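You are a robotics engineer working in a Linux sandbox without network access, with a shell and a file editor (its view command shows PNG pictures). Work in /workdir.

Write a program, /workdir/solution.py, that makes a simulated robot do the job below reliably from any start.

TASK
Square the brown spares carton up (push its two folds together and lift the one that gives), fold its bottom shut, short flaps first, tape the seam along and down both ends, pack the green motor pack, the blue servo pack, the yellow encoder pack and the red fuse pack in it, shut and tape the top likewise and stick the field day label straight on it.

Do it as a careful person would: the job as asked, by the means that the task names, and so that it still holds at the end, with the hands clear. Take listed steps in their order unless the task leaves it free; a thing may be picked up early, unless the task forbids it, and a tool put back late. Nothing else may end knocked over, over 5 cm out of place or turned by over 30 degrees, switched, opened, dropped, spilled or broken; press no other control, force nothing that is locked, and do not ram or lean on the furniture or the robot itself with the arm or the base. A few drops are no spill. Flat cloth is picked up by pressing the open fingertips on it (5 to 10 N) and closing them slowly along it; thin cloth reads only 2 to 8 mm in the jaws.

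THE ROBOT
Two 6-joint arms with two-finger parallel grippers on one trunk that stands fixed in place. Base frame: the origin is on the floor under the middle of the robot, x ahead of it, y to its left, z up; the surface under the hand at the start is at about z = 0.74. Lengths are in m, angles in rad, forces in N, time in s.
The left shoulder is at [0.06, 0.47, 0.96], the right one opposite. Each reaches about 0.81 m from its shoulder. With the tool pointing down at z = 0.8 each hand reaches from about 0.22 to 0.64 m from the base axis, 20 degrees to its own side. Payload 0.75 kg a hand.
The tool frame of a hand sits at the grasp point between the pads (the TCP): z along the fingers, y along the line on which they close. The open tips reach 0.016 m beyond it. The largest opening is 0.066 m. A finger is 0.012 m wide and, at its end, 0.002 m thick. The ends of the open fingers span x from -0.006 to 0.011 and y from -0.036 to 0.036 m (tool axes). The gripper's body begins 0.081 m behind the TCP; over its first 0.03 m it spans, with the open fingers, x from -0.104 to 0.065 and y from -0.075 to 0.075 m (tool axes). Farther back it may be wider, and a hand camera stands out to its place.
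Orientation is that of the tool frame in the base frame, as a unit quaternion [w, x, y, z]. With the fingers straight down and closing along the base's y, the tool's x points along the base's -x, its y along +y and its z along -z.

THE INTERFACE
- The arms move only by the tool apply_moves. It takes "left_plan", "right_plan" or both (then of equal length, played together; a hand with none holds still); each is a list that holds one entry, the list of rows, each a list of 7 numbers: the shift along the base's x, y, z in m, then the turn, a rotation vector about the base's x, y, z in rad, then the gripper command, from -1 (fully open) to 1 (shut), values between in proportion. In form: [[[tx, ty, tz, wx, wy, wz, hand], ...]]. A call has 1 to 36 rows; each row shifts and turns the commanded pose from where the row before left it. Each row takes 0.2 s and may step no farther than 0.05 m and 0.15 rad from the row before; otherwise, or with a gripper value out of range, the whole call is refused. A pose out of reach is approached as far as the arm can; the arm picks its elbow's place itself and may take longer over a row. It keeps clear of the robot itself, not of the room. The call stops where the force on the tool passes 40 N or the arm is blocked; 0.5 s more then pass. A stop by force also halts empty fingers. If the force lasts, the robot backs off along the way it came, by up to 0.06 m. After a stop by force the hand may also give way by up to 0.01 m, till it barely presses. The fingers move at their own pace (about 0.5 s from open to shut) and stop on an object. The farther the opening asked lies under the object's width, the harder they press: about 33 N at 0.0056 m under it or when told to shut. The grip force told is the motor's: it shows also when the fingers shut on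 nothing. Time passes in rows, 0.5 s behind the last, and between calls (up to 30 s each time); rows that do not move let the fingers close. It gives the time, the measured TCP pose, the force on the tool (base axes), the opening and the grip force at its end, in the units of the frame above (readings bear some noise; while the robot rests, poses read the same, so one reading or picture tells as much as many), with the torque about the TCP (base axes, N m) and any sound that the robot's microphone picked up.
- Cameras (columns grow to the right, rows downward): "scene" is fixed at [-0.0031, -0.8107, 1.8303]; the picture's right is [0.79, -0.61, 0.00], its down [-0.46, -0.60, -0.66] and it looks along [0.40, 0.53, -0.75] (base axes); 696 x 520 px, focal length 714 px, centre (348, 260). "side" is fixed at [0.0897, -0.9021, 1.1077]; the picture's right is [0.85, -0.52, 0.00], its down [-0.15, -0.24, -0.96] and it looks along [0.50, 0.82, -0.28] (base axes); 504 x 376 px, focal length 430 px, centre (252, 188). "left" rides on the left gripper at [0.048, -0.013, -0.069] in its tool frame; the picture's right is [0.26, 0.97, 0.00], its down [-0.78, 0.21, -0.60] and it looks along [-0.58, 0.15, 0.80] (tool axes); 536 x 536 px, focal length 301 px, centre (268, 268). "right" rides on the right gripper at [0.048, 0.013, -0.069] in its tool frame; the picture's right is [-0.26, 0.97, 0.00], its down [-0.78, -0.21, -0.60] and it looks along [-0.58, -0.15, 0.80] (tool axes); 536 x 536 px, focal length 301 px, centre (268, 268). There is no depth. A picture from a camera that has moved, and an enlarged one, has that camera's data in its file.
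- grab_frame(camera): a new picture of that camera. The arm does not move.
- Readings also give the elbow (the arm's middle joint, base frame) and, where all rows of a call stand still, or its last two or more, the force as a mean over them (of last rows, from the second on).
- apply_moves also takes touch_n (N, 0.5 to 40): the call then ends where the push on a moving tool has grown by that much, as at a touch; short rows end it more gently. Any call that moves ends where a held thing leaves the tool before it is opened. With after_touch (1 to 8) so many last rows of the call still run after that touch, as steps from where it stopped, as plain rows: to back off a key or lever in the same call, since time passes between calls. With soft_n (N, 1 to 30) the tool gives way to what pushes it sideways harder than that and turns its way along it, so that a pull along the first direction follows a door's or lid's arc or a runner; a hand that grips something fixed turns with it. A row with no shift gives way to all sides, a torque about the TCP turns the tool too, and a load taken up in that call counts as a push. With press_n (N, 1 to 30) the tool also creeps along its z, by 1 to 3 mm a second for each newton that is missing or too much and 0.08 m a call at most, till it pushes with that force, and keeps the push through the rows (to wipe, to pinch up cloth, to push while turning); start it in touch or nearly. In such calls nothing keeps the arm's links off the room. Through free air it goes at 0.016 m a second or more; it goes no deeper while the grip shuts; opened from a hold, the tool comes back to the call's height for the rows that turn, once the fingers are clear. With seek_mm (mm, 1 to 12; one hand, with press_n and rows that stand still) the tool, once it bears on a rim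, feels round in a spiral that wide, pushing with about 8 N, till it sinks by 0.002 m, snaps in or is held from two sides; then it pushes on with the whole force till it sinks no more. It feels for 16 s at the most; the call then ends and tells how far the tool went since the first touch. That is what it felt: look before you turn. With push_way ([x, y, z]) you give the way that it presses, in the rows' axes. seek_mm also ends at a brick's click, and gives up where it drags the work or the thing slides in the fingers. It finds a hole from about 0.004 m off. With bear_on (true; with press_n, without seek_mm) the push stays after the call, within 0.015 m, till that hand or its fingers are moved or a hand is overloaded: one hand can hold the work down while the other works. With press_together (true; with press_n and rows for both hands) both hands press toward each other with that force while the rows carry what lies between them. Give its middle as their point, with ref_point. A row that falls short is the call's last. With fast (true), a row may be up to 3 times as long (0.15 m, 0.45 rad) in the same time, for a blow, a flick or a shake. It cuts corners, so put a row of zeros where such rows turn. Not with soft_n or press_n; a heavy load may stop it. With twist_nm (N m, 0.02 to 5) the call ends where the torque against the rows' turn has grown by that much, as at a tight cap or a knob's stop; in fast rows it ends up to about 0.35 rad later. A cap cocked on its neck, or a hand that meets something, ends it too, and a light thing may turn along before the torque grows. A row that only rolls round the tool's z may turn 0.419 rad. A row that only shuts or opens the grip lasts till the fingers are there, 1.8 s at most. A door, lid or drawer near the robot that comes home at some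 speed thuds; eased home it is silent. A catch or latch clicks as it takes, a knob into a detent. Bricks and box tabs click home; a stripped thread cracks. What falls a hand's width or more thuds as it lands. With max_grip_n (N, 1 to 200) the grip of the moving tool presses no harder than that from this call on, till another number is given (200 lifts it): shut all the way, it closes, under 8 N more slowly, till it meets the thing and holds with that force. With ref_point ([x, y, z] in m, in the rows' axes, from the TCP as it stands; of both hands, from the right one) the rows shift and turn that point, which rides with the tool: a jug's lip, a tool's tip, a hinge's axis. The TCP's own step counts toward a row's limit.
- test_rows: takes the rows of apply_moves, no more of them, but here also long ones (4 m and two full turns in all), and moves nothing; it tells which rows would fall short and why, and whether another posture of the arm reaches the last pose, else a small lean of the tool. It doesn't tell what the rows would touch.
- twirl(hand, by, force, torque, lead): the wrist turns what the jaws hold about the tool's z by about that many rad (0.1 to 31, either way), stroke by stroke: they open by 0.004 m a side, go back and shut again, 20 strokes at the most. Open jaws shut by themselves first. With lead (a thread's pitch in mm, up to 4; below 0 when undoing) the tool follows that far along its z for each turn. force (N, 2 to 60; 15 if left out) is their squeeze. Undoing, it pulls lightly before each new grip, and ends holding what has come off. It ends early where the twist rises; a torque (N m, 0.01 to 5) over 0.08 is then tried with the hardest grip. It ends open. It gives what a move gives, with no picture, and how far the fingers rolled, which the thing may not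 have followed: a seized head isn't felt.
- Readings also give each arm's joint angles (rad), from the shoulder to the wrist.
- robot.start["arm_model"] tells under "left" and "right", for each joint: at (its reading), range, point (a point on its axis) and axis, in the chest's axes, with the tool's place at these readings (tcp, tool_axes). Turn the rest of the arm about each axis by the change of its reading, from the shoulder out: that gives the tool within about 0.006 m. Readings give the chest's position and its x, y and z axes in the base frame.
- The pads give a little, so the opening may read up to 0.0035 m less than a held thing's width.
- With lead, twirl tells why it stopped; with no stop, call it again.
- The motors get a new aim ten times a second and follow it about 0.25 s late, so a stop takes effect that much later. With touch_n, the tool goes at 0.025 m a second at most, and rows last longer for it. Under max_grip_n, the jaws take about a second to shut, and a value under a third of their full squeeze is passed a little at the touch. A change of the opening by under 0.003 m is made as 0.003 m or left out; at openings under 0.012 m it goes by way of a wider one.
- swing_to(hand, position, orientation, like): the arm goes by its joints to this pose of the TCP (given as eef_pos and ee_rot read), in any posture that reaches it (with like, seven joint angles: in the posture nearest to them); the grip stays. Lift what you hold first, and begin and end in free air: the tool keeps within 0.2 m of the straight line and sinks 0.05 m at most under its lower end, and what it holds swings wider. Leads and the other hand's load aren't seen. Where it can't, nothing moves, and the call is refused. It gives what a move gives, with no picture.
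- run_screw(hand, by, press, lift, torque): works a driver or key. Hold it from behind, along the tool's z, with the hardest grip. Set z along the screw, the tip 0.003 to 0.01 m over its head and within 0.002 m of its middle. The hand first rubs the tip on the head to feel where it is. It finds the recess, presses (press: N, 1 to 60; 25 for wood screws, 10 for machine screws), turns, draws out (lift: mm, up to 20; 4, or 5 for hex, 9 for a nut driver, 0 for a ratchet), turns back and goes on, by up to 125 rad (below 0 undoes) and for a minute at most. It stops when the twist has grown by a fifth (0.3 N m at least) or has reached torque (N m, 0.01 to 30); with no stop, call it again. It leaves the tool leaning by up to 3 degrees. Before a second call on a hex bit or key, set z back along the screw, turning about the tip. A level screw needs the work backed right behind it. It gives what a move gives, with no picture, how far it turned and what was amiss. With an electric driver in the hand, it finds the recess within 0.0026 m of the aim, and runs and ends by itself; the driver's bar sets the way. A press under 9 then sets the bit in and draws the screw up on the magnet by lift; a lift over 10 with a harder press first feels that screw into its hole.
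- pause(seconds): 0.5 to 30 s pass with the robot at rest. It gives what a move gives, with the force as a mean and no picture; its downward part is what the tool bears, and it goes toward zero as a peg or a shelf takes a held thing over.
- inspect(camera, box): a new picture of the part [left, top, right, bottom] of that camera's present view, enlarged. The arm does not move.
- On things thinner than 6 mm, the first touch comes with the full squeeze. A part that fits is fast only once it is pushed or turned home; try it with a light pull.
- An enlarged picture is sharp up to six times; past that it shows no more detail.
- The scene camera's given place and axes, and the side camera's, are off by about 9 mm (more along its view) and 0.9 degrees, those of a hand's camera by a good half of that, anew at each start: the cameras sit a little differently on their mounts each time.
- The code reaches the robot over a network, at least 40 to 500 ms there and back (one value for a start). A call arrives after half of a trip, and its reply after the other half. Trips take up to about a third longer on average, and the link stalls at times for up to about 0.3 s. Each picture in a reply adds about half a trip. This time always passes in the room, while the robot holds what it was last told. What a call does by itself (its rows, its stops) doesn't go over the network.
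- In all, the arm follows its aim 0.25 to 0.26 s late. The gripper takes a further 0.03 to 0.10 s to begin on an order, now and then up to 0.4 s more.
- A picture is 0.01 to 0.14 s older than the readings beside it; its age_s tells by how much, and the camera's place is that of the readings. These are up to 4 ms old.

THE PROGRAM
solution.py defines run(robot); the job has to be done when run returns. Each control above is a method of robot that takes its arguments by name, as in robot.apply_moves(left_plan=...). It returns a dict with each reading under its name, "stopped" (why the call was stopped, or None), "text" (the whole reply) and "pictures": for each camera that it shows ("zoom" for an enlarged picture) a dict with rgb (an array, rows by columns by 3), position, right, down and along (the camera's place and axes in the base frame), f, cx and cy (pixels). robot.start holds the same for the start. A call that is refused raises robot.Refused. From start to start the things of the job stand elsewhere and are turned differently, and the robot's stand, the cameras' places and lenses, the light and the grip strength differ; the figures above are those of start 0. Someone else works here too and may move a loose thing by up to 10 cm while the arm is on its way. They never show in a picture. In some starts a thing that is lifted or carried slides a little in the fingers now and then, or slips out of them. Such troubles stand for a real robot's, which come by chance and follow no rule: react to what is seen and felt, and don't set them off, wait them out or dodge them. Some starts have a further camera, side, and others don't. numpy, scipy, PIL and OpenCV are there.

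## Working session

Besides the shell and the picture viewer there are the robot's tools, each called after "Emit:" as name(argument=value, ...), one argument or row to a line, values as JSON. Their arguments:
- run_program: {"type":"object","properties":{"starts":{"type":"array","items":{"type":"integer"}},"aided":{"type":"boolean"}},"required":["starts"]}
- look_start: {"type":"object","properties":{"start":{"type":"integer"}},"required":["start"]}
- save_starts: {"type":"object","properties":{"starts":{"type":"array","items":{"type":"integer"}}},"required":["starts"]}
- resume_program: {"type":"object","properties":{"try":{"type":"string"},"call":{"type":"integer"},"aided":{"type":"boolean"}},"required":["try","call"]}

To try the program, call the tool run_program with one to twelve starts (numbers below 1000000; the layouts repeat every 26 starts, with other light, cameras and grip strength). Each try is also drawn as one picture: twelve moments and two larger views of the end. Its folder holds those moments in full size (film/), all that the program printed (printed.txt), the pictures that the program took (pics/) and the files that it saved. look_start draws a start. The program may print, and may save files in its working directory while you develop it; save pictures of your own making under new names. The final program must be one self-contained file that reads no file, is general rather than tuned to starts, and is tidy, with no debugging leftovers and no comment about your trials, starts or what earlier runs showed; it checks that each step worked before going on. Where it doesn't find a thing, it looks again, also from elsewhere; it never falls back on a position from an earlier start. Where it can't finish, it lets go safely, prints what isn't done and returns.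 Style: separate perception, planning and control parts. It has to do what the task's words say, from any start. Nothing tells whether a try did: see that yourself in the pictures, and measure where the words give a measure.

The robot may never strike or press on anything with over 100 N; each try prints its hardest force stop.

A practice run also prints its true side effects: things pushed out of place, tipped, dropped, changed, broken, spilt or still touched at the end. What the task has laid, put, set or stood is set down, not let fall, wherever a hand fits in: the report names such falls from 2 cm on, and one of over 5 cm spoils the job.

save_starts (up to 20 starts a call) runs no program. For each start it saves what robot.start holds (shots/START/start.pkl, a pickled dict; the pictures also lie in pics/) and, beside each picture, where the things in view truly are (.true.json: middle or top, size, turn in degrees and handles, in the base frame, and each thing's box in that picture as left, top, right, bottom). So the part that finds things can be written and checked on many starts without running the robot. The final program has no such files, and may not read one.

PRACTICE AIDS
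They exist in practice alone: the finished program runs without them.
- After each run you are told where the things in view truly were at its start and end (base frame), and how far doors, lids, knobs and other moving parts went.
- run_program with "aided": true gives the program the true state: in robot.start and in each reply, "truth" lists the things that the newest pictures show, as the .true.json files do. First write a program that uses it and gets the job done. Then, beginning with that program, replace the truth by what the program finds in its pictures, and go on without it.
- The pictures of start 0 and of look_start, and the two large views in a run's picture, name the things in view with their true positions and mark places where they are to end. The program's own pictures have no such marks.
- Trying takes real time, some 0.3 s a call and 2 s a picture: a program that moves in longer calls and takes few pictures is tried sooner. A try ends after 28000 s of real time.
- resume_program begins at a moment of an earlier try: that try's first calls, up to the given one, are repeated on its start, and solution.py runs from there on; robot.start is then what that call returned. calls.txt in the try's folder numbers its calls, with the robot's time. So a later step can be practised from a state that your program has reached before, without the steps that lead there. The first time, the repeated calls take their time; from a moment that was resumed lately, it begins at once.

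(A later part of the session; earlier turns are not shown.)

```bash
cd /workdir; cat src/e_moves.py
```

```text
# ======================================================================
# Planning: the paths on which the hands work on the things. Angles given as plain numbers are in degrees.
# ======================================================================

MAX_GAP = 0.066
TIP = vec(0.0025, 0, 0.016)  # the point between the fingertips, in the tool frame
CAMERA, CAMERA_AIM = vec(0.048, 0, -0.069), 31  # where a hand's camera sits, and how far off the tool's z it sees best


def tip_at(R, point):
    return Pose(point - R @ TIP, R)


def lean(toward, tilt):
    """The tool's axes when it leans back from upright toward a direction; the jaws close across that direction."""
    way, c, s = heading(bearing(toward)), math.cos(rad(tilt)), math.sin(rad(tilt))
    return axes_zx(-s * way - c * Z, c * way - s * Z)


def watching(target, toward, distance, slant):
    """The pose from which a hand's camera looks at a target, standing off toward a direction."""
    eye = target - distance * lean(toward, slant)[:, 2]
    R = lean(toward, slant - CAMERA_AIM)
    return Pose(eye - R @ CAMERA, R)


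# For the left hand (the right one mirrors it): its place, the point of the table that it points at, and its roll.
SURVEY = (((0.36, 0.34, 1.08), (0.38, 0.33), 0), ((0.25, 0.35, 1.05), (0.45, 0.3), -30),
          ((0.3, 0.2, 1.15), (0.58, 0), 0), ((0.36, 0.14, 1.12), (0.42, -0.12), 0),
          ((0.4, 0.18, 1.1), (0.4, 0.14), 0), ((0.5, 0.22, 0.98), (0.56, 0.08), 0),
          ((0.5, 0.32, 1.0), (0.42, 0.12), -70), ((0.42, 0.12, 0.95), (0.44, 0.05), -110),
          ((0.34, 0.13, 0.97), (0.5, 0.16), -60), ((0.28, 0.28, 0.96), (0.44, 0.15), 70),
          ((0.44, 0.15, 1.0), (0.38, 0.1), 100), ((0.46, 0.4, 1.04), (0.45, 0.2), 120),
          ((0.36, 0.55, 1.08), (0.44, 0.58), 20), ((0.45, 0.58, 1.06), (0.45, 0.6), -60))


def surveying(side, shoulder):
    """Poses from which a hand's camera sees the table from many sides; the two hands keep out of each other's way."""
    poses, mirror = [], vec(1, SIGN[side], 1)
    for place, target, roll in SURVEY[::SIGN[side]]:
        way = mirror * (vec(*target, TABLE) - place)
        poses.append(Pose(mirror * place, turn(way, SIGN[side] * rad(roll))
                          @ axes_zx(way, (shoulder - mirror * place) * (1, 1, 0))))
    return poses


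def dragging(start, goal, spot, shoulder, tilt, force=6):
    """Fingertips pressed on a spot of the flat carton take it from one place to another."""
    frames = [start.middle.toward(goal.middle, k) for k in np.linspace(0, 1, 5)]
    toward = frames[2].inv()(shoulder) - spot
    poses = [frame * tip_at(lean(toward, tilt), spot + Z * 0.009) for frame in frames]
    pulls = [0.5 * force * unit(b.p - a.p + 1e-6) for a, b in zip(poses, poses[1:])]
    return ([poses[0].shifted(Z * 0.09), poses[0].shifted(Z * 0.012), poses[0].pushing(-Z * force)]
            + [pose.pushing(pull - Z * force) for pose, pull in zip(poses[1:], pulls)]
            + [poses[-1].shifted(Z * 0.012), poses[-1].shifted(Z * 0.09)])


def at_fold(frame, side, x, z, tilt=40, inward=0.0, down=0.0):
    """Shut fingers that point at one of the lying carton's two outer folds."""
    way = SIGN[side] * frame.R[:, 0]
    R = axes_zy(way * math.tan(rad(tilt)) - Z, -frame.R[:, 0])
    return tip_at(R, frame((x, 0, z))).pushing(inward * way - down * Z)


def at_rising_fold(frame, angle, inward=0.0, down=0.0, outside=0.0, above=0.0):
    x, z = vec(LONG / 2 + outside, 0.002 + above) + SHORT * heading(rad(angle))[:2]
    return at_fold(frame, "right", x, z, 40 - 0.3 * min(angle, 60), inward, down)


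FOLD_PUSH = {2: 18, 8: 18, 15: 17, 30: 12, 50: 7, 70: 4, 90: 3}  # the force with which the fold is pushed at each angle
OVERBEND = (100, 112, 125, 134)
STOP_AT_FOLD = -LONG / 2 - 0.006  # where the left fingers stand, for the carton to be pushed against
BESIDE_FOLDS = {"left": -LONG / 2 - 0.022, "right": LONG / 2 + SHORT + 0.022}


def squaring(frame):
    """The outline of both hands' moves in squaring the carton up."""
    paths = {side: [at_fold(frame, side, x, z) for z in (0.1, 0.004)] for side, x in BESIDE_FOLDS.items()}
    paths["left"] += [at_fold(frame, "left", STOP_AT_FOLD, 0.004)] + leaving_fold(frame)
    paths["right"] += [at_rising_fold(frame, angle) for angle in (2, 30, 60, 90) + OVERBEND]
    return paths


def leaving_fold(frame):
    return [at_fold(frame, "left", -0.13, 0.035), at_fold(frame, "left", -0.26, 0.14)]


def clamp_axis(carton):
    """The line on which both hands hold the carton between them: the y axis of this frame."""
    if isinstance(carton, Sleeve):
        return carton.middle * flat_pose(0, 0, carton.rise[2] / 2 + BOARD, math.pi / 2)
    return carton.frame.shifted(Z * (0.095 if carton.inverted else 0.084))


def fork(side, axis, roll, out=0.0, force=0.0, tilt=13):
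    """Parted fingertips on one end of the carton; the y axis of the frame runs from hand to hand."""
    way = SIGN[side] * axis.R[:, 1]
    R = turn(axis.R[:, 1], rad(roll)) @ lean(way, 90 - tilt * math.cos(rad(roll)))
    return tip_at(R, axis.p + way * (END + out)).pushing(-force * way)


def carrying(side, start, goal, first, roll, tilt, force=8):
    """One hand's part in moving the carton between both hands, rolling it over on the way or else sliding it."""
    def pose(axis, done, out=0.0, push=0.0, up=0.0):
        return fork(side, axis.shifted(Z * up), first + done * roll, out, push, tilt)

    ends = [Pose((*end.p[:2], TABLE + 0.16), end.R) if roll else end for end in (start, goal)]
    return ([pose(start, 0, 0.04, up=0.17), pose(start, 0, 0.022, up=0.01), pose(start, 0, 0.003), pose(start, 0, 0, force)]
            + [pose(ends[0].toward(ends[1], k), k, 0, force) for k in np.linspace(0, 1, 9)]
            + [pose(goal, 1, 0, force, -0.002), pose(goal, 1, 0.022, up=0.01), pose(goal, 1, 0.04, up=0.17)])


def on_flap(carton, way, angle, radius, off, shift=0.0):
    """A point by the flap that hinges toward a direction: so far from the hinge and off its outer face; and its normal."""
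    short = abs(way @ carton.frame.R[:, 1]) > 0.5
    hinge = carton.frame((0, shift, carton.hinge - INSET * short)) + way * ((END if short else SIDE) - BOARD / 2)
    c, s = math.cos(rad(angle)), math.sin(rad(angle))
    normal = c * way + s * Z
    return hinge + radius * (c * Z - s * way) + off * normal, normal


# The paths on the flaps have two poses on the way in and three on the way out. The hand leans by so much more than usual.


def folding_short(carton, side, more):
    """Bends a short flap far into the carton, so that it stays down. The hand rights itself to clear the hinge.

    The light carton follows fingertips that slide on it. So they keep to one spot near the flap's edge till it is level,
    and then take a new one nearer the hinge.
    """
    way = SIGN[side] * carton.frame.R[:, 1]

    def pose(angle, radius, force=0.0):
        point, normal = on_flap(carton, way, angle, radius, 0.005)
        return tip_at(lean(way, np.interp(angle, (100, 150), (31, 15)) + more), point).pushing(-force * normal)

    start = pose(min(math.degrees(carton.flaps[SIDES.index(side)]), 0) - 20, 0.06)
    return ([start.shifted(Z * 0.08), start]
            + [pose(angle, 0.06, min(angle / 4, 4)) for angle in np.linspace(0, 90, 7)]
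            + [pose(65, 0.06), pose(45, 0.06), pose(45, 0.036)]
            + [pose(angle, 0.036, 7) for angle in np.linspace(66, 156, 7)]
            + [pose(100, 0.036), pose(55, 0.036), pose(55, 0.036).shifted(Z * 0.09)])


def folding_long(carton, side, more):
    """Folds a long flap down: the left hand the far one, the right hand the near one."""
    way = SIGN[side] * carton.frame.R[:, 0]
    R = lean(SIGN[side] * carton.frame.R[:, 1], 45 + 10 * SIGN[side] + more)
    first = min(math.degrees(carton.flaps[2 + SIDES.index(side)]), 0) - 15

    def pose(angle, force=0.0):
        edge, _ = on_flap(carton, way, angle, FLAP, 0, 0.05 - SIGN[side] * 0.012)
        c, s = math.cos(rad(max(angle, 0))), math.sin(rad(max(angle, 0)))
        return tip_at(R, edge + (0.017 * s + 0.01 * c) * way + (0.006 * s - 0.017 * c) * Z).pushing(
            -force * (c * way + s * Z))

    start = pose(first).shifted(way * 0.01)
    return ([start.shifted(Z * 0.07), start]
            + [pose(angle, np.interp(angle, (-50, 30), (0, 6))) for angle in np.linspace(first, 90, 10)]
            + [pose(70), pose(30), pose(30).shifted(Z * 0.06)])


def spreading(carton, side, more):
    """Bends a long flap outward, so that a hand fits into the carton. The hand keeps high till it is past the short flap."""
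    way = SIGN[side] * carton.frame.R[:, 0]

    def pose(angle, force=0.0):
        point, normal = on_flap(carton, way, -angle, np.interp(angle, (0, 35, 70), (0.056, 0.064, 0.056)), -0.004, 0.065)
        tilt = np.interp(angle, (20, 70), (39, 49)) if side == "left" else 25
        return tip_at(lean(SIGN[side] * carton.frame.R[:, 1], tilt + more), point).pushing(force * normal)

    start = pose(-max(math.degrees(carton.flaps[2 + SIDES.index(side)]), 0)).shifted(-way * 0.015)
    return ([start.shifted(Z * 0.07), start]
            + [pose(angle, np.interp(angle, (0, 40), (1.5, 6))) for angle in np.linspace(0, 108, 8)]
            + [pose(70), pose(40), pose(40).shifted(Z * 0.08)])


def holding_flaps(carton):
    """The open left fingers press both long flaps flat."""
    pose = carton.frame * tip_at(lean(heading(rad(75)), 55), vec(0, 0.04, carton.top + 0.005))
    return [pose.shifted(Z * 0.12), pose.shifted(Z * 0.05), pose.pushing(-Z * 12)]


def holding_aside(carton):
    """The shut left fingers keep the far flap down, beside the tape's way."""
    pose = carton.frame * tip_at(lean(heading(rad(52)), 62), vec(0.05, 0.05, carton.top + 0.005))
    return [pose.shifted(Z * 0.035), pose.shifted(Z * 0.003), pose.pushing(-Z * 9)]


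def gun_grip(tilt=31):
    """The right hand's pose in the gun's frame."""
    return Pose((-0.037, -0.018, -0.008), lean(-X, tilt))


def sagged(grip, times=1.0):
    """The grip once the lifted gun has sagged in the jaws."""
    return grip.toward(Pose((0.005, -0.002, 0.001), turn(Y, rad(6))).inv() * grip, times)


def fetching(pose):
    """The way down to the lying gun."""
    return [pose.shifted(Z * 0.17), pose.shifted(Z * 0.035), pose]


# The roller's way over the carton: its place along the seam and over the top, the gun's slope, and the forces with
# which it presses along the seam and down. The hand rests between these runs.
NEAR, FAR = -END - ROLLER_RADIUS, END + ROLLER_RADIUS
TAPE_RUNS = {
    "come": ((NEAR - 0.03, 0.04, 62, 0, 0), (NEAR - 0.018, -0.053, 70, 0, 0)),
    "meet near end": ((NEAR, -0.053, 70, 5, 0),),
    "climb": ((NEAR, -0.015, 68, 5, 0), (NEAR, 0, 66, 3, -2), (NEAR + 0.004, 0.02, 63, 0, -2), (0.015 - END, 0.02, 60, 1, 0),
              (0.018 - END, ROLLER_RADIUS, 60, 0, 8), (-0.05, ROLLER_RADIUS, 60, 0, 8)),
    "run": ((0.04, ROLLER_RADIUS, 45, 0, 8), (0.098, ROLLER_RADIUS, 30, 0, 8)),
    "round": ((0.108, ROLLER_RADIUS, 25, 0, 4), (END + 0.003, 0.011, 25, 0, 1), (FAR + 0.007, 0.004, 25, 0, 0),
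              (FAR + 0.007, -0.008, 25, 0, 0)),
    "meet far end": ((FAR, -0.008, 25, -4, 0),),
    "cut": ((FAR, -0.025, 26, -4, 0), (FAR, -0.05, 36, -4, 0), (FAR, -0.056, 55, -3, 0), (FAR + 0.01, -0.065, 55, 0, 0),
            (FAR + 0.025, -0.05, 55, 0, 0)),
    "leave": ((FAR + 0.028, 0.03, 55, 0, 0), (0.05, 0.07, 60, 0, 0), (-0.15, 0.06, 60, 0, 0))}


def taping(carton, grip, runs=TAPE_RUNS):
    """The right hand's path for these runs of a taping."""
    seam = carton.frame.R[:, 1]

    def pose(place, height, slope, forward, down):
        roller, (c, s, _) = carton.frame((0, place, carton.top + height)), heading(rad(slope))
        R = axes_zx(-carton.frame.R[:, 0], -c * seam - s * Z)
        return (Pose(roller - R @ GUN_ROLLER, R) * grip).pushing(forward * seam - down * Z, roller)

    return [pose(*point) for run in runs for point in TAPE_RUNS[run]]


def pack_grip(size, tilt=8, sideways=0):
    """The hand's pose in a pack's frame: the jaws close along its y, and the hand leans toward its x."""
    return tip_at(turn(X, rad(sideways)) @ lean(X, tilt), Z * (size[2] / 2 - 0.016))


# Where the packs go, in the middle of the carton where the short flaps pass them: across the seam, and on what.
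LAYOUT = {"green": (0.029, None), "blue": (-0.031, None), "yellow": (-0.033, "blue"), "red": (0.036, "green")}


def stowed(carton, name, sizes):
    """A pack's frame as the hand lets go of it in the carton, and as it then lies.

    On the floor a pack lies along the seam and goes in tilted, for the hand to clear the wall; on top it lies across.
    """
    across, below = LAYOUT[name]
    size, level = sizes[name], 2 * BOARD + (sizes[below][2] if below else 0)
    lying = carton.frame * flat_pose(across, 0, level + size[2] / 2, rad(180 if below else -90))
    tilt = 0.0 if below else math.copysign(rad(10), across)
    return lying.turned(turn(carton.frame.R[:, 1], -tilt)).shifted(Z * abs(tilt) * size[1] / 2), lying


def descent(pose, height=0.09):
    """The way down to a pose along the tool's own axis."""
    return [pose.shifted(-pose.R[:, 2] * height), pose.shifted(-pose.R[:, 2] * 0.03), pose]


def label_grip(pitch, flip, skew=0):
    """The hand's pose in the label's frame as it pinches the free end."""
    R = turn(Z, rad(skew)) @ axes_zx(vec(1, 0, -math.tan(rad(pitch))), flip * Y)
    return tip_at(R, vec(0.018 - LABEL[0] / 2, 0, -0.003))


def peeling(label, flip, skew):
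    """Three poses to the label's free end, and three away with it."""
    pose = label * label_grip(20, flip, skew)
    back = -unit(pose.R[:, 2] * (1, 1, 0))
    return ([pose.shifted(0.05 * back + 0.1 * Z), pose.shifted(0.04 * back), pose]
            + [pose.shifted(label.R @ vec(-x, 0, z)) for x, z in ((0.03, 0.015), (0.08, 0.06), (0.08, 0.14))])


def laying(place, flip, skew):
    """Four poses lower the hanging label so that its far end lands first; in three more the fingers draw off it."""
    R = label_grip(35, flip, skew).R

    def pose(height, back=0.0):
        return place * tip_at(R, vec(LABEL[0] / 2 - math.sqrt(0.075 ** 2 - min(height, 0.05) ** 2) - back, 0, height))

    return [pose(0.1), pose(0.055), pose(0.03), pose(0.004), pose(0.006, 0.02), pose(0.015, 0.05), pose(0.08, 0.09)]


def dabbing(place, x, tilt):
    """Parted fingertips press the label on, leaning toward its far end."""
    pose = place * tip_at(lean(X, tilt), X * x)
    return [pose.shifted(Z * 0.015), pose.pushing(-Z * 8), pose.shifted(Z * 0.015)]
```

```bash
cd /workdir; cat src/f_plan.py
```

```text
# ======================================================================
# Planning: room, reach and places. A margin of 1 is ample; under 0 a move can't be made.
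# ======================================================================

SAFE_LEVEL = TABLE + 0.32
STAND = Block.spanning(Pose(), (-0.3, 0.17), (-0.7, 0.7), (0, 0.85))
GIVE = 0.004  # m by which a hand aims beyond its place for each newton that it exerts

# Balls (x, y, z, radius) that cover a shut finger and the rest of a hand, in the tool frame.
FINGER_BALLS = np.array([(0.002, 0.001, 0.012, 0.004), (0, 0.005, -0.005, 0.008), (0, 0.01, -0.028, 0.015),
                         (0, 0.014, -0.055, 0.022)])
HAND_BALLS = np.array([(0, -0.055, -0.095, 0.022), (0, 0, -0.095, 0.03), (0, 0.055, -0.095, 0.022), (0, 0, -0.14, 0.04),
                       (0, 0, -0.2, 0.04), (0.05, 0, -0.08, 0.026), (-0.08, 0, -0.125, 0.03)])


def outline(*things):
    """Tiny balls all over things."""
    points = np.concatenate([block.surface() for thing in things for block in thing.blocks()])
    return np.column_stack([points, np.full(len(points), 0.001)])


def swept(balls, poses):
    return np.concatenate([np.column_stack([pose(balls[:, :3]), balls[:, 3]]) for pose in poses])


def apart(balls, others):
    distances = np.linalg.norm(balls[:, None, :3] - others[None, :, :3], axis=2)
    return float((distances - balls[:, 3:] - others[:, 3]).min())


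def distance_from(block, balls):
    """How far a block is from the nearest of the balls."""
    return float((block.distance(balls[:, :3]) - balls[:, 3]).min())


def choose(options, margins, purpose):
    """Of (cost, option) pairs, the option whose least margin is best for its cost."""
    best, choice = -math.inf, None
    for cost, option in sorted(options, key=lambda pair: pair[0]):
        least = 1.0
        if least - cost <= best:
            break
        for margin in margins(option):
            least = min(least, margin)
            if least <= max(0.0, best + cost):
                break
        else:
            best, choice = least - cost, option
    if choice is None:
        raise Trouble("there is no room or no reach to " + purpose)
    return choice


def places(xs, ys, yaws):
    """Frames on the table, on a grid given by (first, last, step) three times; the turn is in degrees."""
    ranges = [np.arange(first, last + step / 2, step) for first, last, step in (xs, ys, yaws)]
    return [flat_pose(x, y, TABLE, rad(yaw)) for x, y, yaw in itertools.product(*ranges)]


def effort(a, b):
    """The cost of moving a thing between two frames."""
    return norm((b.p - a.p)[:2]) + 0.2 * abs(wrap(b.yaw - a.yaw))


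Move = collections.namedtuple("Move", "paths gap")  # each hand's waypoints, and the jaws' gap


class Grasp(collections.namedtuple("Grasp", "side block grip gap")):
    """A hand's move onto a pack; the grip is its pose in the frame of the pack's block."""

    @property
    def paths(self):
        return {self.side: descent(self.block.pose * self.grip)}


class GunGrasp(collections.namedtuple("GunGrasp", "frame grip")):
    """The right hand's move onto the lying gun, whose frame this is."""

    side, gap = "right", 0.052

    @property
    def paths(self):
        return {"right": fetching(self.frame * self.grip)}


class Labelling(collections.namedtuple("Labelling", "side label flip skew place tilt")):
    """A hand's move onto the label, with its grip, the label's place on the carton and the other hand's lean there."""

    gap = 0.03

    @property
    def paths(self):
        return {self.side: peeling(self.label, self.flip, self.skew)}


class World:
    """What is known to stand where."""

    def __init__(self, edge, things, clutter_points):
        self.edge, self.things, self.clutter = edge, things, cKDTree(clutter_points)
        self.lifted = None  # the name of a thing that a hand has taken from its place

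    def but(self, name, thing):
        """The world as it would be with a thing elsewhere."""
        other = copy.copy(self)
        other.things = {**self.things, name: thing}
        return other

    def clearance(self, balls, without=()):
        points = balls[:, :3]
        distance = self.clutter.query(points, distance_upper_bound=0.12)[0] - 0.004
        blocks = [block for name, thing in self.things.items() if name not in (*without, self.lifted)
                  for block in thing.blocks()]
        for block in blocks + [STAND]:
            distance = np.minimum(distance, block.distance(points))
        return float((distance - balls[:, 3]).min())

    def room(self, balls, without=()):
        over_table = 1.0 if "table" in without else (balls[:, 2] - balls[:, 3] - TABLE).min() / 0.005
        return min(over_table, (self.clearance(balls, without) - 0.003) / 0.022)


class Planner:
    def __init__(self, models, world):
        self.models, self.world = models, world

    def with_carton(self, carton):
        return Planner(self.models, self.world.but("carton", carton))

    def balls(self, side, poses, gap, held=None):
        """Balls that cover a hand, what it holds (balls in the tool frame) and its forearm, at all these poses."""
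        model, finger = self.models[side], FINGER_BALLS + (0, gap / 2, 0, 0)
        hand = np.concatenate([finger, finger * (1, -1, 1, 1), HAND_BALLS] + ([] if held is None else [held]))
        wrists = np.array([pose.p - model.hand * pose.R[:, 2] for pose in poses])
        elbows = model.elbows(wrists)
        forearm = np.concatenate([wrists + k * (elbows - wrists) for k in (0.2, 0.4, 0.6, 0.8, 1.0)])
        return np.concatenate([swept(hand, poses), np.column_stack([forearm, np.full(len(forearm), 0.035)])])

    def margins(self, move, without=(), held=None):
        for side, path in move.paths.items():
            yield self.models[side].rate(path)[0]
        for side, path in move.paths.items():
            yield self.world.room(self.balls(side, along(path), move.gap, held), without)
            aims = [pose.shifted(GIVE * pose.load[:3]) for pose in path]
            yield distance_from(STAND, self.balls(side, aims, move.gap)) / 0.025

    def route(self, side, here, goal, gap, held, others):
        """Joint angles to pass through on a clear way to a goal; others are the balls of the other arm."""
        model = self.models[side]

        def retreats(q):
            """Postures higher up and nearer the shoulder, each as a list of one stop; and the empty list."""
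            pose = model.chain(q)[0]
            rise, inward = max(SAFE_LEVEL - pose.p[2], 0), unit((model.shoulder - pose.p) * (1, 1, 0))
            tracks = [model.follow(along([pose, pose.shifted(up * Z + back * inward)]), q)
                      for up, back in ((rise / 2, 0.02), (rise, 0.04), (rise + 0.08, 0.08), (rise, 0.18))]
            return [[]] + [[tuple(track[-1])] for track in tracks
                           if track is not None and model.room(track) > 0.05 and (track[:, 4] * q[4]).min() > 0]

        @functools.cache
        def clearance(a, b):
            track = np.concatenate([np.linspace(c, d, 2 + int(np.abs(d - c).max() / 0.08))
                                    for c, d in itertools.pairwise(model.stops(a, b))])
            balls = self.balls(side, [model.chain(q)[0] for q in track], gap, held)
            return min(self.world.clearance(balls), apart(balls, others) - 0.01, (balls[:, 2] - balls[:, 3]).min() - TABLE)

        here, goal, home = tuple(here), tuple(goal), tuple(model.solve(self.home(side))[0])
        ends = min(clearance(here, here), clearance(goal, goal))
        floor, ample = min(0.0, ends - 0.006), min(0.03, ends - 0.002)
        ways = [[here] + up + aside + over + [goal] for up in retreats(here) for aside in ([], [home]) for over in retreats(goal)]
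        way = choose([(0.02 * len(way) + 0.02 * np.abs(np.diff(way, axis=0)).max(1).sum(), way) for way in ways],
                     lambda way: ((clearance(*leg) - floor) / (ample - floor) for leg in zip(way, way[1:])),
                     "move the %s hand" % side)
        return np.array(way[1:])

    def home(self, side):
        return Pose((0.33, SIGN[side] * 0.36, SAFE_LEVEL), lean(vec(-1, SIGN[side] * 0.4, 0), 10))

    def watch(self, side, target, distance, toward, slant):
        """A move to where a hand's camera sees a target well, from about this bearing, distance and slant."""
        options = [(0.01 * abs(steeper) + 0.004 * abs(aside) + 2 * more,
                    Move({side: [watching(target, heading(toward + rad(aside)), distance + more, slant - steeper)]}, MAX_GAP))
                   for steeper in (20, 10, 0, -10, -20) for aside in (-30, 0, 30) for more in (0, 0.06, 0.15)]

        def margins(move):
            yield from self.margins(move)
            yield (self.world.clearance(self.balls(side, move.paths[side], MAX_GAP)) - 0.02) / 0.03

        return choose(options, margins, "look with the %s hand" % side)

    # ---- the flat carton

    def drag(self, start, goal):
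        """The move that takes the flat carton to a goal: by the right hand alone where it needn't turn."""
        def paths(side, spots):
            shoulder = self.models[side].shoulder
            for spot in (vec(x, y, 0) for x, y in spots):
                ends = [start.middle(spot), goal.middle(spot)]
                reach = max(norm((end - shoulder)[:2]) for end in ends)
                if reach < 0.66 and min(end[0] for end in ends) > self.world.edge + 0.02:
                    path = dragging(start, goal, spot, shoulder, float(np.interp(reach, (0.57, 0.63), (5, 16))))
                    yield spot, functools.cache(lambda path=path: min(
                        self.margins(Move({side: path}, 0.03), ("carton", *PACKS)))), path

        if abs(wrap(goal.frame.yaw - start.frame.yaw)) < rad(4):
            options = [(norm(spot), ([margin], {"right": path}))
                       for spot, margin, path in paths("right", itertools.product((-0.06, 0, 0.06), repeat=2))]
        else:
            spots = list(itertools.product((-0.165, -0.11, 0, 0.11, 0.165), (-0.105, 0, 0.105)))
            options = [(3 * (0.4 - norm(a - b)), ([left_margin, right_margin], {"left": left, "right": right}))
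                       for (a, left_margin, left), (b, right_margin, right)
                       in itertools.product(paths("left", spots), paths("right", spots))
                       if norm(a - b) > 0.24 and min(l.p[1] - r.p[1] for l, r in zip(left, right)) > 0.1]
        return Move(choose(options, lambda option: (margin() for margin in option[0]), "drag the carton")[1], 0.03)

    def sliding_room(self, start, goal):
        balls = swept(outline(Sleeve.flat(0, 0, 0)) - (0, 0, TABLE, 0), along([start.middle, goal.middle], 0.02, 0.1))
        return self.world.room(balls, ("carton", "table", *PACKS))

    def squaring_margins(self, frame):
        yield (frame.p[0] - self.world.edge - 0.075) / 0.03
        yield from self.margins(Move(squaring(frame), 0), ("carton", "table", *PACKS))
        leaning = [Sleeve(frame * Pose(-0.01 * X), rad(angle)) for angle in (22, 45, 68, 90, 112, 135)]
        yield self.world.room(outline(Sleeve(frame), *leaning), ("carton", "table", *PACKS))

    def squaring_place(self, flat):
        options = [(1.5 * effort(flat.middle, place), Sleeve.flat(*place.p[:2], place.yaw))
                   for place in places((0.34, 0.5, 0.02), (-0.32, -0.14, 0.02), (-100, -60, 5))]
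        straight = [(cost - 0.1, Sleeve.flat(*option.middle.p[:2], flat.frame.yaw)) for cost, option in options
                    if abs(wrap(option.frame.yaw - flat.frame.yaw)) < rad(2.5)]
        return choose([(-0.3, flat)] + straight + options, lambda option: self.squaring_margins(option.frame),
                      "square the carton")

    def way(self, flat, goal):
        """The places through which the flat carton is dragged to a goal, turning it a part of the way at a time."""
        if goal is flat:
            return [flat]
        angle = wrap(goal.frame.yaw - flat.frame.yaw)
        turns = math.ceil((abs(angle) - rad(4)) / rad(35))
        spots = [tuple(place.p[:2]) for place in places((0.32, 0.5, 0.02), (-0.32, -0.12, 0.02), (0, 0, 1))]
        first, last = (0, *flat.middle.p[:2]), (turns, *goal.middle.p[:2])

        @functools.cache
        def at(stop):
            lying = Sleeve.flat(*stop[1:], flat.frame.yaw + angle * stop[0] / max(turns, 1))
            return lying, min(1.0, (stop[1] - self.world.edge - 0.07) / 0.03, self.sliding_room(lying, lying))

        queue, reached = [(0.0, [first])], set()
        while queue:
            cost, stops = heapq.heappop(queue)
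            stop = stops[-1]
            if stop in reached:
                continue
            if len(stops) > 1:
                (before, had), (lying, has) = at(stops[-2]), at(stop)
                if self.sliding_room(before, lying) < min(had, has, 0.3) - 0.1 or not self.can(self.drag, before, lying):
                    continue
            if stop == last:
                return [at(stop)[0] for stop in stops]
            reached.add(stop)
            onward = [(stop[0] + 1, *spot) for spot in spots + [last[1:]] if math.dist(spot, stop[1:]) < 0.07]
            for step in ([last] if stop[0] == turns else onward) + [(0, *spot) for spot in spots if stop == first]:
                if step == last or at(step)[1] > 0.1:
                    heapq.heappush(queue, (cost + 0.25 - 0.1 * at(step)[1] + math.dist(step[1:], stop[1:]), stops + [step]))
        raise Trouble("there is no room to turn the flat carton")

    @staticmethod
    def can(plan, *arguments):
        try:
            plan(*arguments)
        except Trouble:
            return False
        return True

    # ---- the carton between both hands

    def carry(self, start, goal, rolls, without=()):
        """Both hands' move between two axes of the carton, with one of these rolls; and its margin."""
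        def margins(paths):
            return self.margins(Move(paths, 0.045), ("carton", *without))

        def best(roll):
            styles = list(itertools.product((0, 20, -20, 40, -40), (13, 17)) if roll else itertools.product([0], (17, 35, 56)))
            paths = {side: choose([(0.005 * abs(aside), carrying(side, start, goal, first + aside, roll, tilt))
                                   for first in (0, 180) for aside, tilt in styles],
                                  lambda path: margins({side: path}), "carry the carton") for side in SIDES}
            return Move(paths, 0.045), min(margins(paths))

        return choose([(0.0, best(roll)) for roll in rolls if self.can(best, roll)], lambda option: option[1:],
                      "carry the carton")

    def on_flaps(self, bending, carton):
        """Both hands' move on two flaps."""
        return Move({side: choose([(0.03 * abs(more), bending(carton, side, more)) for more in (0, 2, 4, -7, -14)],
                                  lambda path: [2 * self.models[side].rate(path)[0]], "fold a flap") for side in SIDES},
                    0.04 if bending is folding_short else 0)

    def work_moves(self, carton):
        """All that the hands do at the standing carton: the moves, each with what is held in it."""
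        yield Move({"left": holding_flaps(carton) + holding_aside(carton)}, MAX_GAP), None
        for grip in (gun_grip(), sagged(gun_grip(), 1.3)):
            yield Move({"right": taping(carton, grip)}, 0.02), swept(outline(Gun(Pose())), [grip.inv()])
        yield self.on_flaps(folding_short, carton), None
        yield self.on_flaps(folding_long, carton.folded(0, 0, *[0 if carton.inverted else -60] * 2)), None
        if not carton.inverted:
            yield self.on_flaps(spreading, carton), None
            for name, size in PACKS.items():
                yield Move({"right": descent(stowed(carton, name, PACKS)[0] * pack_grip(size), 0.2)}, MAX_GAP), None

    def work_margins(self, frame):
        cartons = [Carton(frame, inverted, (0, 0, 0, 0)) for inverted in (True, False)]
        yield (cartons[1].pieces()[0][:, 0].min() - self.world.edge + 0.04) / 0.04
        yield self.world.room(outline(cartons[1].folded(0, 0, -108, -108)), ("carton", "table", *PACKS))
        try:
            for move, held in itertools.chain(*map(self.work_moves, cartons)):
                yield from self.margins(move, ("carton", "gun", *PACKS), held)
            yield self.carry(*map(clamp_axis, cartons), (180, -180), PACKS)[1] + 0.1
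        except Trouble:
            yield -1.0

    def work_place(self):
        usual = flat_pose(0.42, -0.18, TABLE, rad(30))
        return choose([(effort(usual, place), place) for place in places((0.34, 0.48, 0.01), (-0.24, -0.12, 0.02),
                                                                        (10, 40, 5))],
                      self.work_margins, "work on the carton")

    def traffic(self, way, work):
        """Low balls that cover what the carton and the hands sweep through in the whole job."""
        lying = way[-1]
        upright = Carton(work, False, np.radians((0, 0, -108, -108)))
        moves = [(self.drag(a, b), None) for a, b in zip(way, way[1:])] + [(Move(squaring(lying.frame), 0), None)]
        moves += [*self.work_moves(Carton(work, True, (0, 0, 0, 0))), *self.work_moves(upright.folded(0, 0, 0, 0))]
        for axis in [clamp_axis(upright)] + [clamp_axis(Sleeve(lying.frame * Pose(x * X), rad(90))) for x in (0, -0.04)]:
            moves.append((Move({side: [fork(side, axis, roll, 0.03) for roll in (0, 180)] for side in SIDES}, 0.045), None))
        balls = np.concatenate(
            [self.balls(side, along(path), move.gap, held) for move, held in moves for side, path in move.paths.items()]
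            + [swept(outline(Sleeve.flat(0, 0, 0)) - (0, 0, TABLE, 0), along([flat.middle for flat in way], 0.02, 0.1)),
               outline(upright, *(Sleeve(lying.frame * Pose(x * X), rad(135)) for x in (0, -0.04)))])
        return balls[balls[:, 2] - balls[:, 3] < TABLE + 0.07]

    # ---- the packs

    @staticmethod
    def grasps(side, block, stowing=False):
        """A hand's ways to take a pack, with their costs; one that it is to put into the carton it has to hold straight."""
        leans = itertools.product((8, 0, 16), [(0, 0)]) if stowing else itertools.product(
            (8, 0, 16, 24, 32, 40), ((0, 0), (9, 0), (-9, 0), (17, 0), (-17, 0), (0, 14), (0, -14)))
        for (tilt, (sideways, askew)), spun, play in itertools.product(leans, map(block.spun, range(4)), (0.026, 0.018, 0.011)):
            width = spun.size[1] + 0.006 * bool(askew)
            if width < (min(block.size[:2]) + 0.001 if stowing else 0.056):
                gripped = Block(spun.pose * flat_pose(0, 0, 0, rad(askew)), spun.size)
                yield (0.012 * abs(tilt - 8) + 0.03 * abs(sideways) + 0.02 * abs(askew)
                       + 20 * (0.026 - play + width - min(block.size[:2])),
                       Grasp(side, gripped, pack_grip(spun.size, tilt, sideways), min(width + play, MAX_GAP)))

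    def grasp(self, name, side, block, stowing=False):
        return choose(self.grasps(side, block, stowing), lambda grasp: self.margins(grasp, (name,)), "take the %s pack" % name)

    def first_to_move(self, names):
        """Which of these packs is best moved first, and by which hand. The right one has to hand it over."""
        options = [(cost + 0.25 * (side == "right") - 0.1 * grasp.block.pose.p[1], (name, grasp)) for name in names
                   for side in SIDES for cost, grasp in self.grasps(side, self.world.things[name])]
        name, grasp = choose(options, lambda option: self.margins(option[1], option[:1]), "take a pack out of the way")
        return name, grasp.side

    def spot(self, name, grasp, suits, costs):
        """Where a grasped pack is best put down: a free place that suits."""
        shoulder = self.models[grasp.side].shoulder

        def margins(block):
            yield (block.corners()[:, 0].min() - self.world.edge) / 0.02
            yield (self.world.clearance(outline(block), (name,)) - 0.01) / 0.035
            yield from suits(block)
            yield from self.margins(grasp._replace(block=block), (name,))

        return choose([(costs(place.p) + 0.002 * abs(aside),
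                        standing_on(TABLE, grasp.block.size, *place.p[:2], bearing(shoulder - place.p) + rad(aside)))
                       for place in places((0.28, 0.58, 0.02), (-0.12, 0.46, 0.02), (0, 0, 1))
                       for aside in (0, 45, -45, 90, -90)], margins, "put the %s pack down" % name)

    def handing_over(self, name, grasp):
        """Where a grasped pack is put down for the other hand to take it."""
        taker = OTHER[grasp.side]

        def suits(block):
            yield (0.64 - norm((block.pose.p - self.models[taker].shoulder)[:2])) / 0.04
            yield max(min(self.margins(Grasp(taker, spun, pack_grip(spun.size), MAX_GAP), (name,)))
                      for spun in map(block.spun, range(4)) if spun.size[1] <= spun.size[0])

        return self.spot(name, grasp, suits, lambda point: norm(point[:2] - (0.36, 0.02)))

    def in_the_way(self, name, traffic, work):
        """Whether a pack lies in the traffic, or will be out of reach once the carton stands at its work place."""
        block, later = self.world.things[name], self.with_carton(Carton(work, False, np.radians((0, 0, -60, -60))))
        return distance_from(block, traffic) < 0.01 or not (self.can(later.grasp, name, "left", block)
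                                                            or self.can(later.grasp, name, "right", block, True))

    def parking(self, name, grasp, traffic):
        """Where the left hand puts a grasped pack to have it out of the traffic."""
        return self.spot(name, grasp, lambda spot: [(distance_from(spot, traffic) - 0.018) / 0.02],
                         lambda point: 1.5 * norm((point - grasp.block.pose.p)[:2]))

    # ---- the gun

    def gun_grasp(self):
        """A grasp of the gun with which the carton can be taped. The jaws set right a gun that lies a little askew."""
        frame, carton = self.world.things["gun"].frame, self.world.things["carton"]

        def margins(grasp):
            yield from self.margins(grasp, ("gun",))
            for times in (0, 1.3):
                yield self.models["right"].rate(taping(carton, sagged(grasp.grip, times)))[0]

        return choose([(0.01 * (31 - tilt) + 0.025 * abs(askew),
                        GunGrasp(frame.turned(turn(Z, rad(askew)), frame(gun_grip().p)), gun_grip(tilt)))
                       for tilt in (31, 27, 23, 19) for askew in (0, 7, -7, 14, -14)], margins, "take the tape gun")

    def gun_return(self, frame, grip):
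        """The move that lays the gun down where it was, or nearly so."""
        return choose([(0.03 * abs(askew), GunGrasp(frame.turned(turn(Z, rad(askew))), grip)) for askew in (0, 8, -8, 16, -16)],
                      lambda move: self.margins(move, ("gun", "table")), "lay the tape gun down")

    # ---- the label

    def labelling(self):
        """The best way to take the label and stick it on, and its margin."""
        carton, label = self.world.things["carton"], self.world.things["feeder"].frame

        def margins(way):
            dabs = dabbing(way.place, 0.031, way.tilt) + dabbing(way.place, -0.033, way.tilt)
            yield from self.margins(way, ("feeder",))
            yield from self.margins(Move({way.side: laying(way.place, way.flip, way.skew)}, 0.01), ("carton",))
            yield from self.margins(Move({OTHER[way.side]: dabs}, 0.03), ("carton",))

        places = {side: carton.frame * flat_pose(-0.032, 0, carton.top, -SIGN[side] * math.pi / 2) for side in SIDES}
        way = choose([(0.02 * abs(skew) + 0.005 * (tilt - 25), Labelling(side, label, flip, skew, places[side], tilt))
                      for side in SIDES for flip in (1, -1) for skew in (0, 15, -15, 30, -30) for tilt in (25, 40, 55)],
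                     margins, "take the label and stick it on")
        return way, min(margins(way)) - 0.02 * abs(way.skew)

    def labelling_place(self):
        """Where the shut carton has to stand for the label to be taken and stuck on."""
        carton = self.world.things["carton"]

        def margins(moved):
            if moved is not carton:
                yield (moved.pieces()[0][:, 0].min() - self.world.edge + 0.01) / 0.03
                frames = along([carton.frame, moved.frame])
                yield self.world.room(outline(*map(carton.moved, frames)), ("carton", "table")) + 0.2
            planner = self.with_carton(moved)
            yield planner.labelling()[1] if self.can(planner.labelling) else -1.0
            if moved is not carton:
                move = clamp_axis(carton), clamp_axis(moved), (0,)
                yield self.carry(*move)[1] if self.can(self.carry, *move) else -1.0

        return choose([(-0.5, carton)] + [(effort(carton.frame, place), carton.moved(place)) for place in
                                          places((0.33, 0.45, 0.03), (-0.34, 0.18, 0.04), (-15, 45, 15))],
                      margins, "take the label and stick it on")
```

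```bash
cd /workdir; cat src/g_rig.py src/h_hands.py
```

```text
# ======================================================================
# Control: moving the arms
# ======================================================================

ROW_TIME = 0.2


class Arm:
    """One arm: turns true tool poses into commands that make up for its offsets, sag and friction."""

    def __init__(self, side, start):
        self.side = side
        self.model = ArmModel(start["arm_model"][side], np.array(start["chest position"], float))
        self.offsets = np.zeros(6)  # true joint angles less the readings
        self.jaws = -1.0
        self.weight, self.balance = 0.0, np.zeros(3)  # of what it holds, in the tool frame
        self.update(start)
        self.hold()

    def update(self, reply):
        w, x, y, z = reply[self.side + "_ee_rot"]
        self.reported = Pose(reply[self.side + "_eef_pos"], Rotation.from_quat([x, y, z, w]).as_matrix())
        self.read = np.array(reply[self.side + "_joint angles"], float)[self.model.used]
        self.force = np.array(reply[self.side + "_ft_force"], float)
        self.gap = float(reply[self.side + "_finger_gap"])

    def correct(self, offsets):
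        self.offsets = offsets
        self.model.limits = self.model.ranges + np.column_stack([np.maximum(offsets, 0), np.minimum(offsets, 0)])

    @property
    def q(self):
        return self.read + self.offsets

    @property
    def pose(self):
        return self.model.chain(self.q)[0]

    def hold(self):
        """Take over the robot's own state after a stop: it aims at where it stands."""
        self.aim, self.sent, self.wanted = self.pose, self.reported, self.read
        self.lead, self.trim = np.zeros(6), np.zeros(6)

    def track(self, poses):
        track = self.model.follow(poses, self.q)
        if track is None or self.model.room(track) < 0:
            raise Trouble("a move of the %s arm is out of reach" % self.side)
        return track

    def bearing_load(self, pose, q):
        """The joint angles to aim at for the hand to be at a pose, whose true joint angles are q."""
        return q - self.offsets + self.model.give(q, pose.pushing(Z * self.weight, pose(self.balance)).load)

    def row(self, pose, q):
        wanted = self.bearing_load(pose, q) + self.trim
        self.lead = np.clip(self.lead + 10 * (wanted - self.wanted), -JOINT_FRICTION, JOINT_FRICTION)
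        command = self.model.chain(wanted + self.lead)[0]
        step = np.r_[command.p - self.sent.p, to_rotvec(command.R @ self.sent.R.T)]
        step[:3] *= min(1.0, 0.0495 / max(norm(step[:3]), 1e-9))
        step[3:] *= min(1.0, 0.149 / max(norm(step[3:]), 1e-9))
        self.sent = Pose(self.sent.p + step[:3], from_rotvec(step[3:]) @ self.sent.R)
        self.aim, self.wanted = pose, wanted
        return [float(v) for v in step] + [self.jaws]

    @property
    def aimed(self):
        return self.track([self.aim])[0]


class Rig:
    """Both arms. Goals are true tool poses, given as {side: pose or list of poses}."""

    def __init__(self, robot):
        self.robot = robot
        self.arms = {s: Arm(s, robot.start) for s in SIDES}

    def __getitem__(self, side):
        return self.arms[side]

    def note(self, reply, sides):
        """Take in the reply to a call in which these hands took part."""
        for arm in self.arms.values():
            arm.update(reply)
        if reply["stopped"]:
            for side in sides:
                self[side].hold()
            raise Trouble(reply["stopped"])
        return reply

    def jump(self, side, q):
        """Let the robot go to these near joint angles by its own way; its aim is known from then on."""
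        arm = self[side]
        aim = arm.model.chain(q)[0]
        wanted, like = arm.bearing_load(aim, q), np.zeros(7)
        like[arm.model.used] = wanted
        command = arm.model.chain(wanted)[0]
        x, y, z, w = Rotation.from_matrix(command.R).as_quat()
        self.note(self.robot.swing_to(hand=side, position=command.p.tolist(), orientation=[w, x, y, z], like=like.tolist()),
                  [side])
        arm.hold()
        arm.aim, arm.sent, arm.wanted = aim, command, wanted

    def take_over(self, side):
        self.jump(side, self[side].q)

    def play(self, paths):
        """Send each hand's poses, one a row."""
        tracks = {s: list(zip(poses, self[s].track(poses))) for s, poses in paths.items()}
        for first in range(0, max(len(t) for t in tracks.values()), 36):
            plans = {s + "_plan": [[self[s].row(*step) for step in t[first:first + 36]]] for s, t in tracks.items()}
            if "out of reach" in self.note(self.robot.apply_moves(**plans), tracks)["text"]:
                for side in tracks:
                    self.take_over(side)
                raise Trouble("a move fell short")

    def go(self, paths, speed=0.15, spin=0.6):
        """Move through waypoints along straight lines; the hands reach their n-th waypoints together."""
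        paths = {s: [self[s].aim] + (p if isinstance(p, list) else [p]) for s, p in paths.items()}
        legs = max(len(p) for p in paths.values()) - 1
        paths = {s: p + [p[-1]] * (legs + 1 - len(p)) for s, p in paths.items()}
        steps = {s: [] for s in paths}
        for i in range(legs):
            seconds = 0.0
            for s, p in paths.items():
                distance, angle = p[i].gap(p[i + 1])
                seconds = max(seconds, distance / speed, angle / spin, norm(p[i + 1].load - p[i].load) / 12)
                if distance > 0.05:
                    self[s].trim = np.zeros(6)
            rows = max(1, math.ceil(seconds / ROW_TIME - 1e-6))
            for s, p in paths.items():
                steps[s] += [p[i].toward(p[i + 1], k / rows) for k in range(1, rows + 1)]
        self.play(steps)

    def set_jaws(self, side, gap):
        jaws = float(np.clip(1 - 2 * gap / MAX_GAP, -1, 1))
        if jaws != self[side].jaws:
            self[side].jaws = jaws
            self.play({side: [self[side].aim]})

    def settle(self, sides, tolerance=0.0015, tries=2):
        """In free air, bring the hands onto their aims by making up for what the joints still miss."""
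        for _ in range(tries):
            late = [self[s] for s in sides if self[s].pose.gap(self[s].aim)[0] > tolerance]
            for arm in late:
                arm.trim = arm.trim + np.clip(arm.aimed - arm.q, -0.03, 0.03)
            if late:
                self.play({arm.side: [arm.aim] for arm in late})

    def swing(self, goals, speed=0.22, spin=0.7):
        """Go to joint angles. The robot's own planner takes a wrist through its straight posture."""
        starts, rows = {}, 0
        for side, goal in goals.items():
            arm = self[side]
            arm.trim = np.zeros(6)
            stops = arm.model.stops(arm.aimed, goal)
            if len(stops) > 2:
                self.swing({side: stops[1]}, speed, spin)
                self.jump(side, stops[2])
            starts[side] = arm.aimed
            probe = [arm.model.chain(q)[0] for q in np.linspace(starts[side], goal, 13)]
            seconds = 12 * max(max(np.divide(a.gap(b), (speed, spin))) for a, b in zip(probe, probe[1:]))
            rows = max(rows, math.ceil(seconds / ROW_TIME - 0.01))
        if rows:
            self.play({s: [self[s].model.chain(q)[0] for q in np.linspace(starts[s], goals[s], rows + 1)[1:]] for s in goals})

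    def pause(self, seconds):
        self.note(self.robot.pause(seconds=seconds), SIDES)


class Eyes:
    """Takes pictures and places them with the calibration."""

    def __init__(self, robot, rig):
        self.robot, self.rig = robot, rig
        self.calibration = Calibration({side: rig[side].model for side in SIDES})
        self.gains = {}

    def view(self, camera):
        return View(self.robot.grab_frame(camera=camera)["pictures"][camera], camera, self.rig.arms.get(camera))

    def read(self, view, hiding=None):
        """The view as a sight, without what lies behind the hiding balls."""
        self.calibration.place(view)
        if hiding is not None:
            view.cover(hiding)
        return Sight(view, self.gains[view.camera])

    def calibrate(self, views):
        if self.calibration.fit(views) > 0.003:
            raise Trouble("the pictures don't agree well enough to calibrate the arms")
        for camera in Calibration.CAMERAS:
            self.gains[camera] = white_balance([view for view in views if view.camera == camera])
        for side in SIDES:
            self.rig[side].correct(self.calibration.offsets(side))
            self.rig.take_over(side)
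        return [self.read(view) for view in views]


def part(move, first, last=None):
    """Some of a move's waypoints."""
    return {side: path[first:last] for side, path in move.paths.items()}


class Hands:
    """Takes the hands about the room on clear ways."""

    def __init__(self, rig, planner):
        self.rig, self.planner = rig, planner
        self.held = dict.fromkeys(SIDES)  # balls that cover what each hand holds, in its tool frame

    def balls(self, side):
        return self.planner.balls(side, [self.rig[side].aim], self.rig[side].gap, self.held[side])

    def travel(self, side, path, gap=None, other_stays=False):
        """Bring a hand to the start of a path, in the posture that suits all of it. The other hand makes way."""
        arm, held = self.rig[side], self.held[side]
        margin, goal = arm.model.rate(path, arm.aimed)
        if margin < -0.2:
            raise Trouble("a move of the %s arm is out of reach" % side)
        widest = arm.gap if gap is None or held is not None else max(arm.gap, gap)

        def route():
            return self.planner.route(side, arm.aimed, goal, widest, held, self.balls(OTHER[side]))

        if np.abs(goal - arm.aimed).max() > 0.002:
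            if not other_stays and (apart(self.planner.balls(side, along(path), widest, held), self.balls(OTHER[side])) < 0.05
                                    or not self.planner.can(route)):
                self.rest(OTHER[side])
            for q in route():
                self.rig.swing({side: q}, spin=0.7 if held is None else 0.4)
        if gap is not None and held is None:
            self.rig.set_jaws(side, gap)

    def begin(self, move):
        for k, (side, path) in enumerate(move.paths.items()):
            there = self.rig[side].aim.gap(path[0])[0] < 0.02
            self.travel(side, path, move.gap, k > 0 or there and len(move.paths) > 1)

    def rest(self, side):
        self.travel(side, [self.planner.home(side)], other_stays=True)

    def hold(self, side, thing=None, grip=None, weight=0.0, balance=(0, 0, 0)):
        """Note what a hand holds from now on: a thing in its own frame, and the hand's pose in that frame."""
        arm = self.rig[side]
        self.held[side] = None if thing is None else swept(outline(thing), [grip.inv()])
        arm.weight, arm.balance = weight, np.zeros(3) if thing is None else grip.inv()(balance)

    def withdraw(self, side):
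        """Draw a hand out of whatever it is doing: a little back, and up."""
        arm = self.rig[side]
        here = arm.pose
        inward = unit((arm.model.shoulder - here.p) * (1, 1, 0))
        rise = max(SAFE_LEVEL - 0.05 - here.p[2], 0)
        for height, back in ((rise, 0), (rise, 0.04), (rise / 2, 0.04), (0, 0)) if rise else ():
            drawn = here.shifted(-here.R[:, 2] * 0.025)
            path = [here, drawn, drawn.shifted(Z * height + inward * back)]
            if self.planner.can(arm.track, along(path)):
                self.rig.go({side: path}, speed=0.08)
                break
        self.rig.take_over(side)


class Scout:
    """Keeps the planner's world up to date by looking at it."""

    def __init__(self, eyes, hands):
        self.eyes, self.hands, self.rig, self.planner = eyes, hands, hands.rig, hands.planner

    def sights(self, cameras):
        """Pictures from where the cameras are now."""
        return [self.eyes.read(self.eyes.view(camera), np.concatenate(
            [self.hands.balls(side) for side in SIDES if side != camera])) for camera in cameras]

    def look(self, target, sides, distance, around=0):
        """Pictures of a target by those of these hands that get to see it, from their shoulders' side or so far round."""
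        sights = []
        for side in sides:
            view = side, target, distance, bearing(self.rig[side].model.shoulder - target) + rad(around), 35
            if self.hands.held[side] is None and self.planner.can(self.planner.watch, *view):
                self.hands.begin(self.planner.watch(*view))
                sights += self.sights([side])
        return sights

    def look_at_end(self, side):
        """A picture of the end of the carton that is toward a hand, and of its top."""
        carton = self.planner.world.things["carton"]
        target = carton.frame((0, SIGN[side] * END, carton.top - 0.01))
        self.hands.begin(self.planner.watch(side, target, 0.24, bearing(target - carton.frame.p), 45))
        return self.sights([side])[0]

    def sweep(self):
        """Pictures of the whole table."""
        sights = []
        for side, y in (("left", 0.4), ("left", 0.2), ("left", 0), ("right", -0.1), ("right", -0.35), ("right", -0.6)):
            for x, around in ((0.36, 25), (0.54, -25)):
                sights += self.look(vec(x, y, TABLE), [side], 0.36, around)
        return sights + self.sights(["scene"])

    def survey(self):
        """Calibrate the arms and the cameras, and find everything."""
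        rig, views = self.rig, []
        for side in SIDES:
            rig.take_over(side)
            rig.set_jaws(side, MAX_GAP)
        for k, poses in enumerate(zip(*(surveying(side, rig[side].model.shoulder) for side in SIDES))):
            rig.swing({side: rig[side].model.rate([pose], rig[side].aimed)[1] for side, pose in zip(SIDES, poses)})
            views += [self.eyes.view(camera) for camera in SIDES + ("scene",) * (k in (0, len(SURVEY) - 1))]
        sights = self.eyes.calibrate(views)
        if self.chart(sights):
            missing = self.chart(sights + self.sweep())
            if missing:
                raise Trouble("not to be seen: " + ", ".join(TITLES[name] for name in missing))

    def chart(self, sights):
        """Make the world from these pictures; returns the names of the things that they don't show."""
        things = {name: thing for name in COLOURS if (thing := self.find(sights, name))}
        edge = table_edge(sights)
        known = [block for thing in things.values() for block in thing.blocks()]
        self.planner.world = World(edge, things, clutter(sights, edge, known))
        return [name for name in COLOURS if name not in things]

    @staticmethod
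    def find(sights, name, guess=None):
        if name in PACKS:
            return find_pack(sights, name)
        if name != "carton":
            return find_gun(sights) if name == "gun" else find_feeder(sights)
        if guess is None:
            return find_flat_carton(sights)
        return find_sleeve(sights, guess) if isinstance(guess, Sleeve) else find_carton(sights, guess)

    def locate(self, name, sides=None, sights=()):
        """Find a thing anew: in the pictures given, then from near where it was, then all over the table."""
        things, sights = self.planner.world.things, list(sights)
        target = middle(things[name])
        sides = sides or (SIDES if name == "carton" else ["left" if target[1] > -0.03 else "right"])
        distance = 0.4 if name == "carton" else 0.3
        looks = [functools.partial(self.look, target, sides, distance + more, around)
                 for more, around in ((0, 0), (0.06, 50), (0.06, -50))]
        for look in [list] * bool(sights) + looks + [self.sweep]:
            sights += look()
            if sights and (thing := self.find(sights, name, things[name])):
                things[name] = thing
                return thing
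        raise Trouble("the %s is not to be seen" % TITLES[name])

    def stays(self, name, sides):
        """Whether a thing that these hands have come to is where it was taken to be. If not, it is found anew."""
        before = self.planner.world.things[name]
        sights = self.sights([side for side in sides if self.hands.held[side] is None])
        if name not in PACKS and shown_in_place(sights + self.sights(["scene"]), COLOURS[name], before):
            return True
        now = self.locate(name, sights=sights if name in PACKS else ())
        return norm(middle(now) - middle(before)) < 0.015
```

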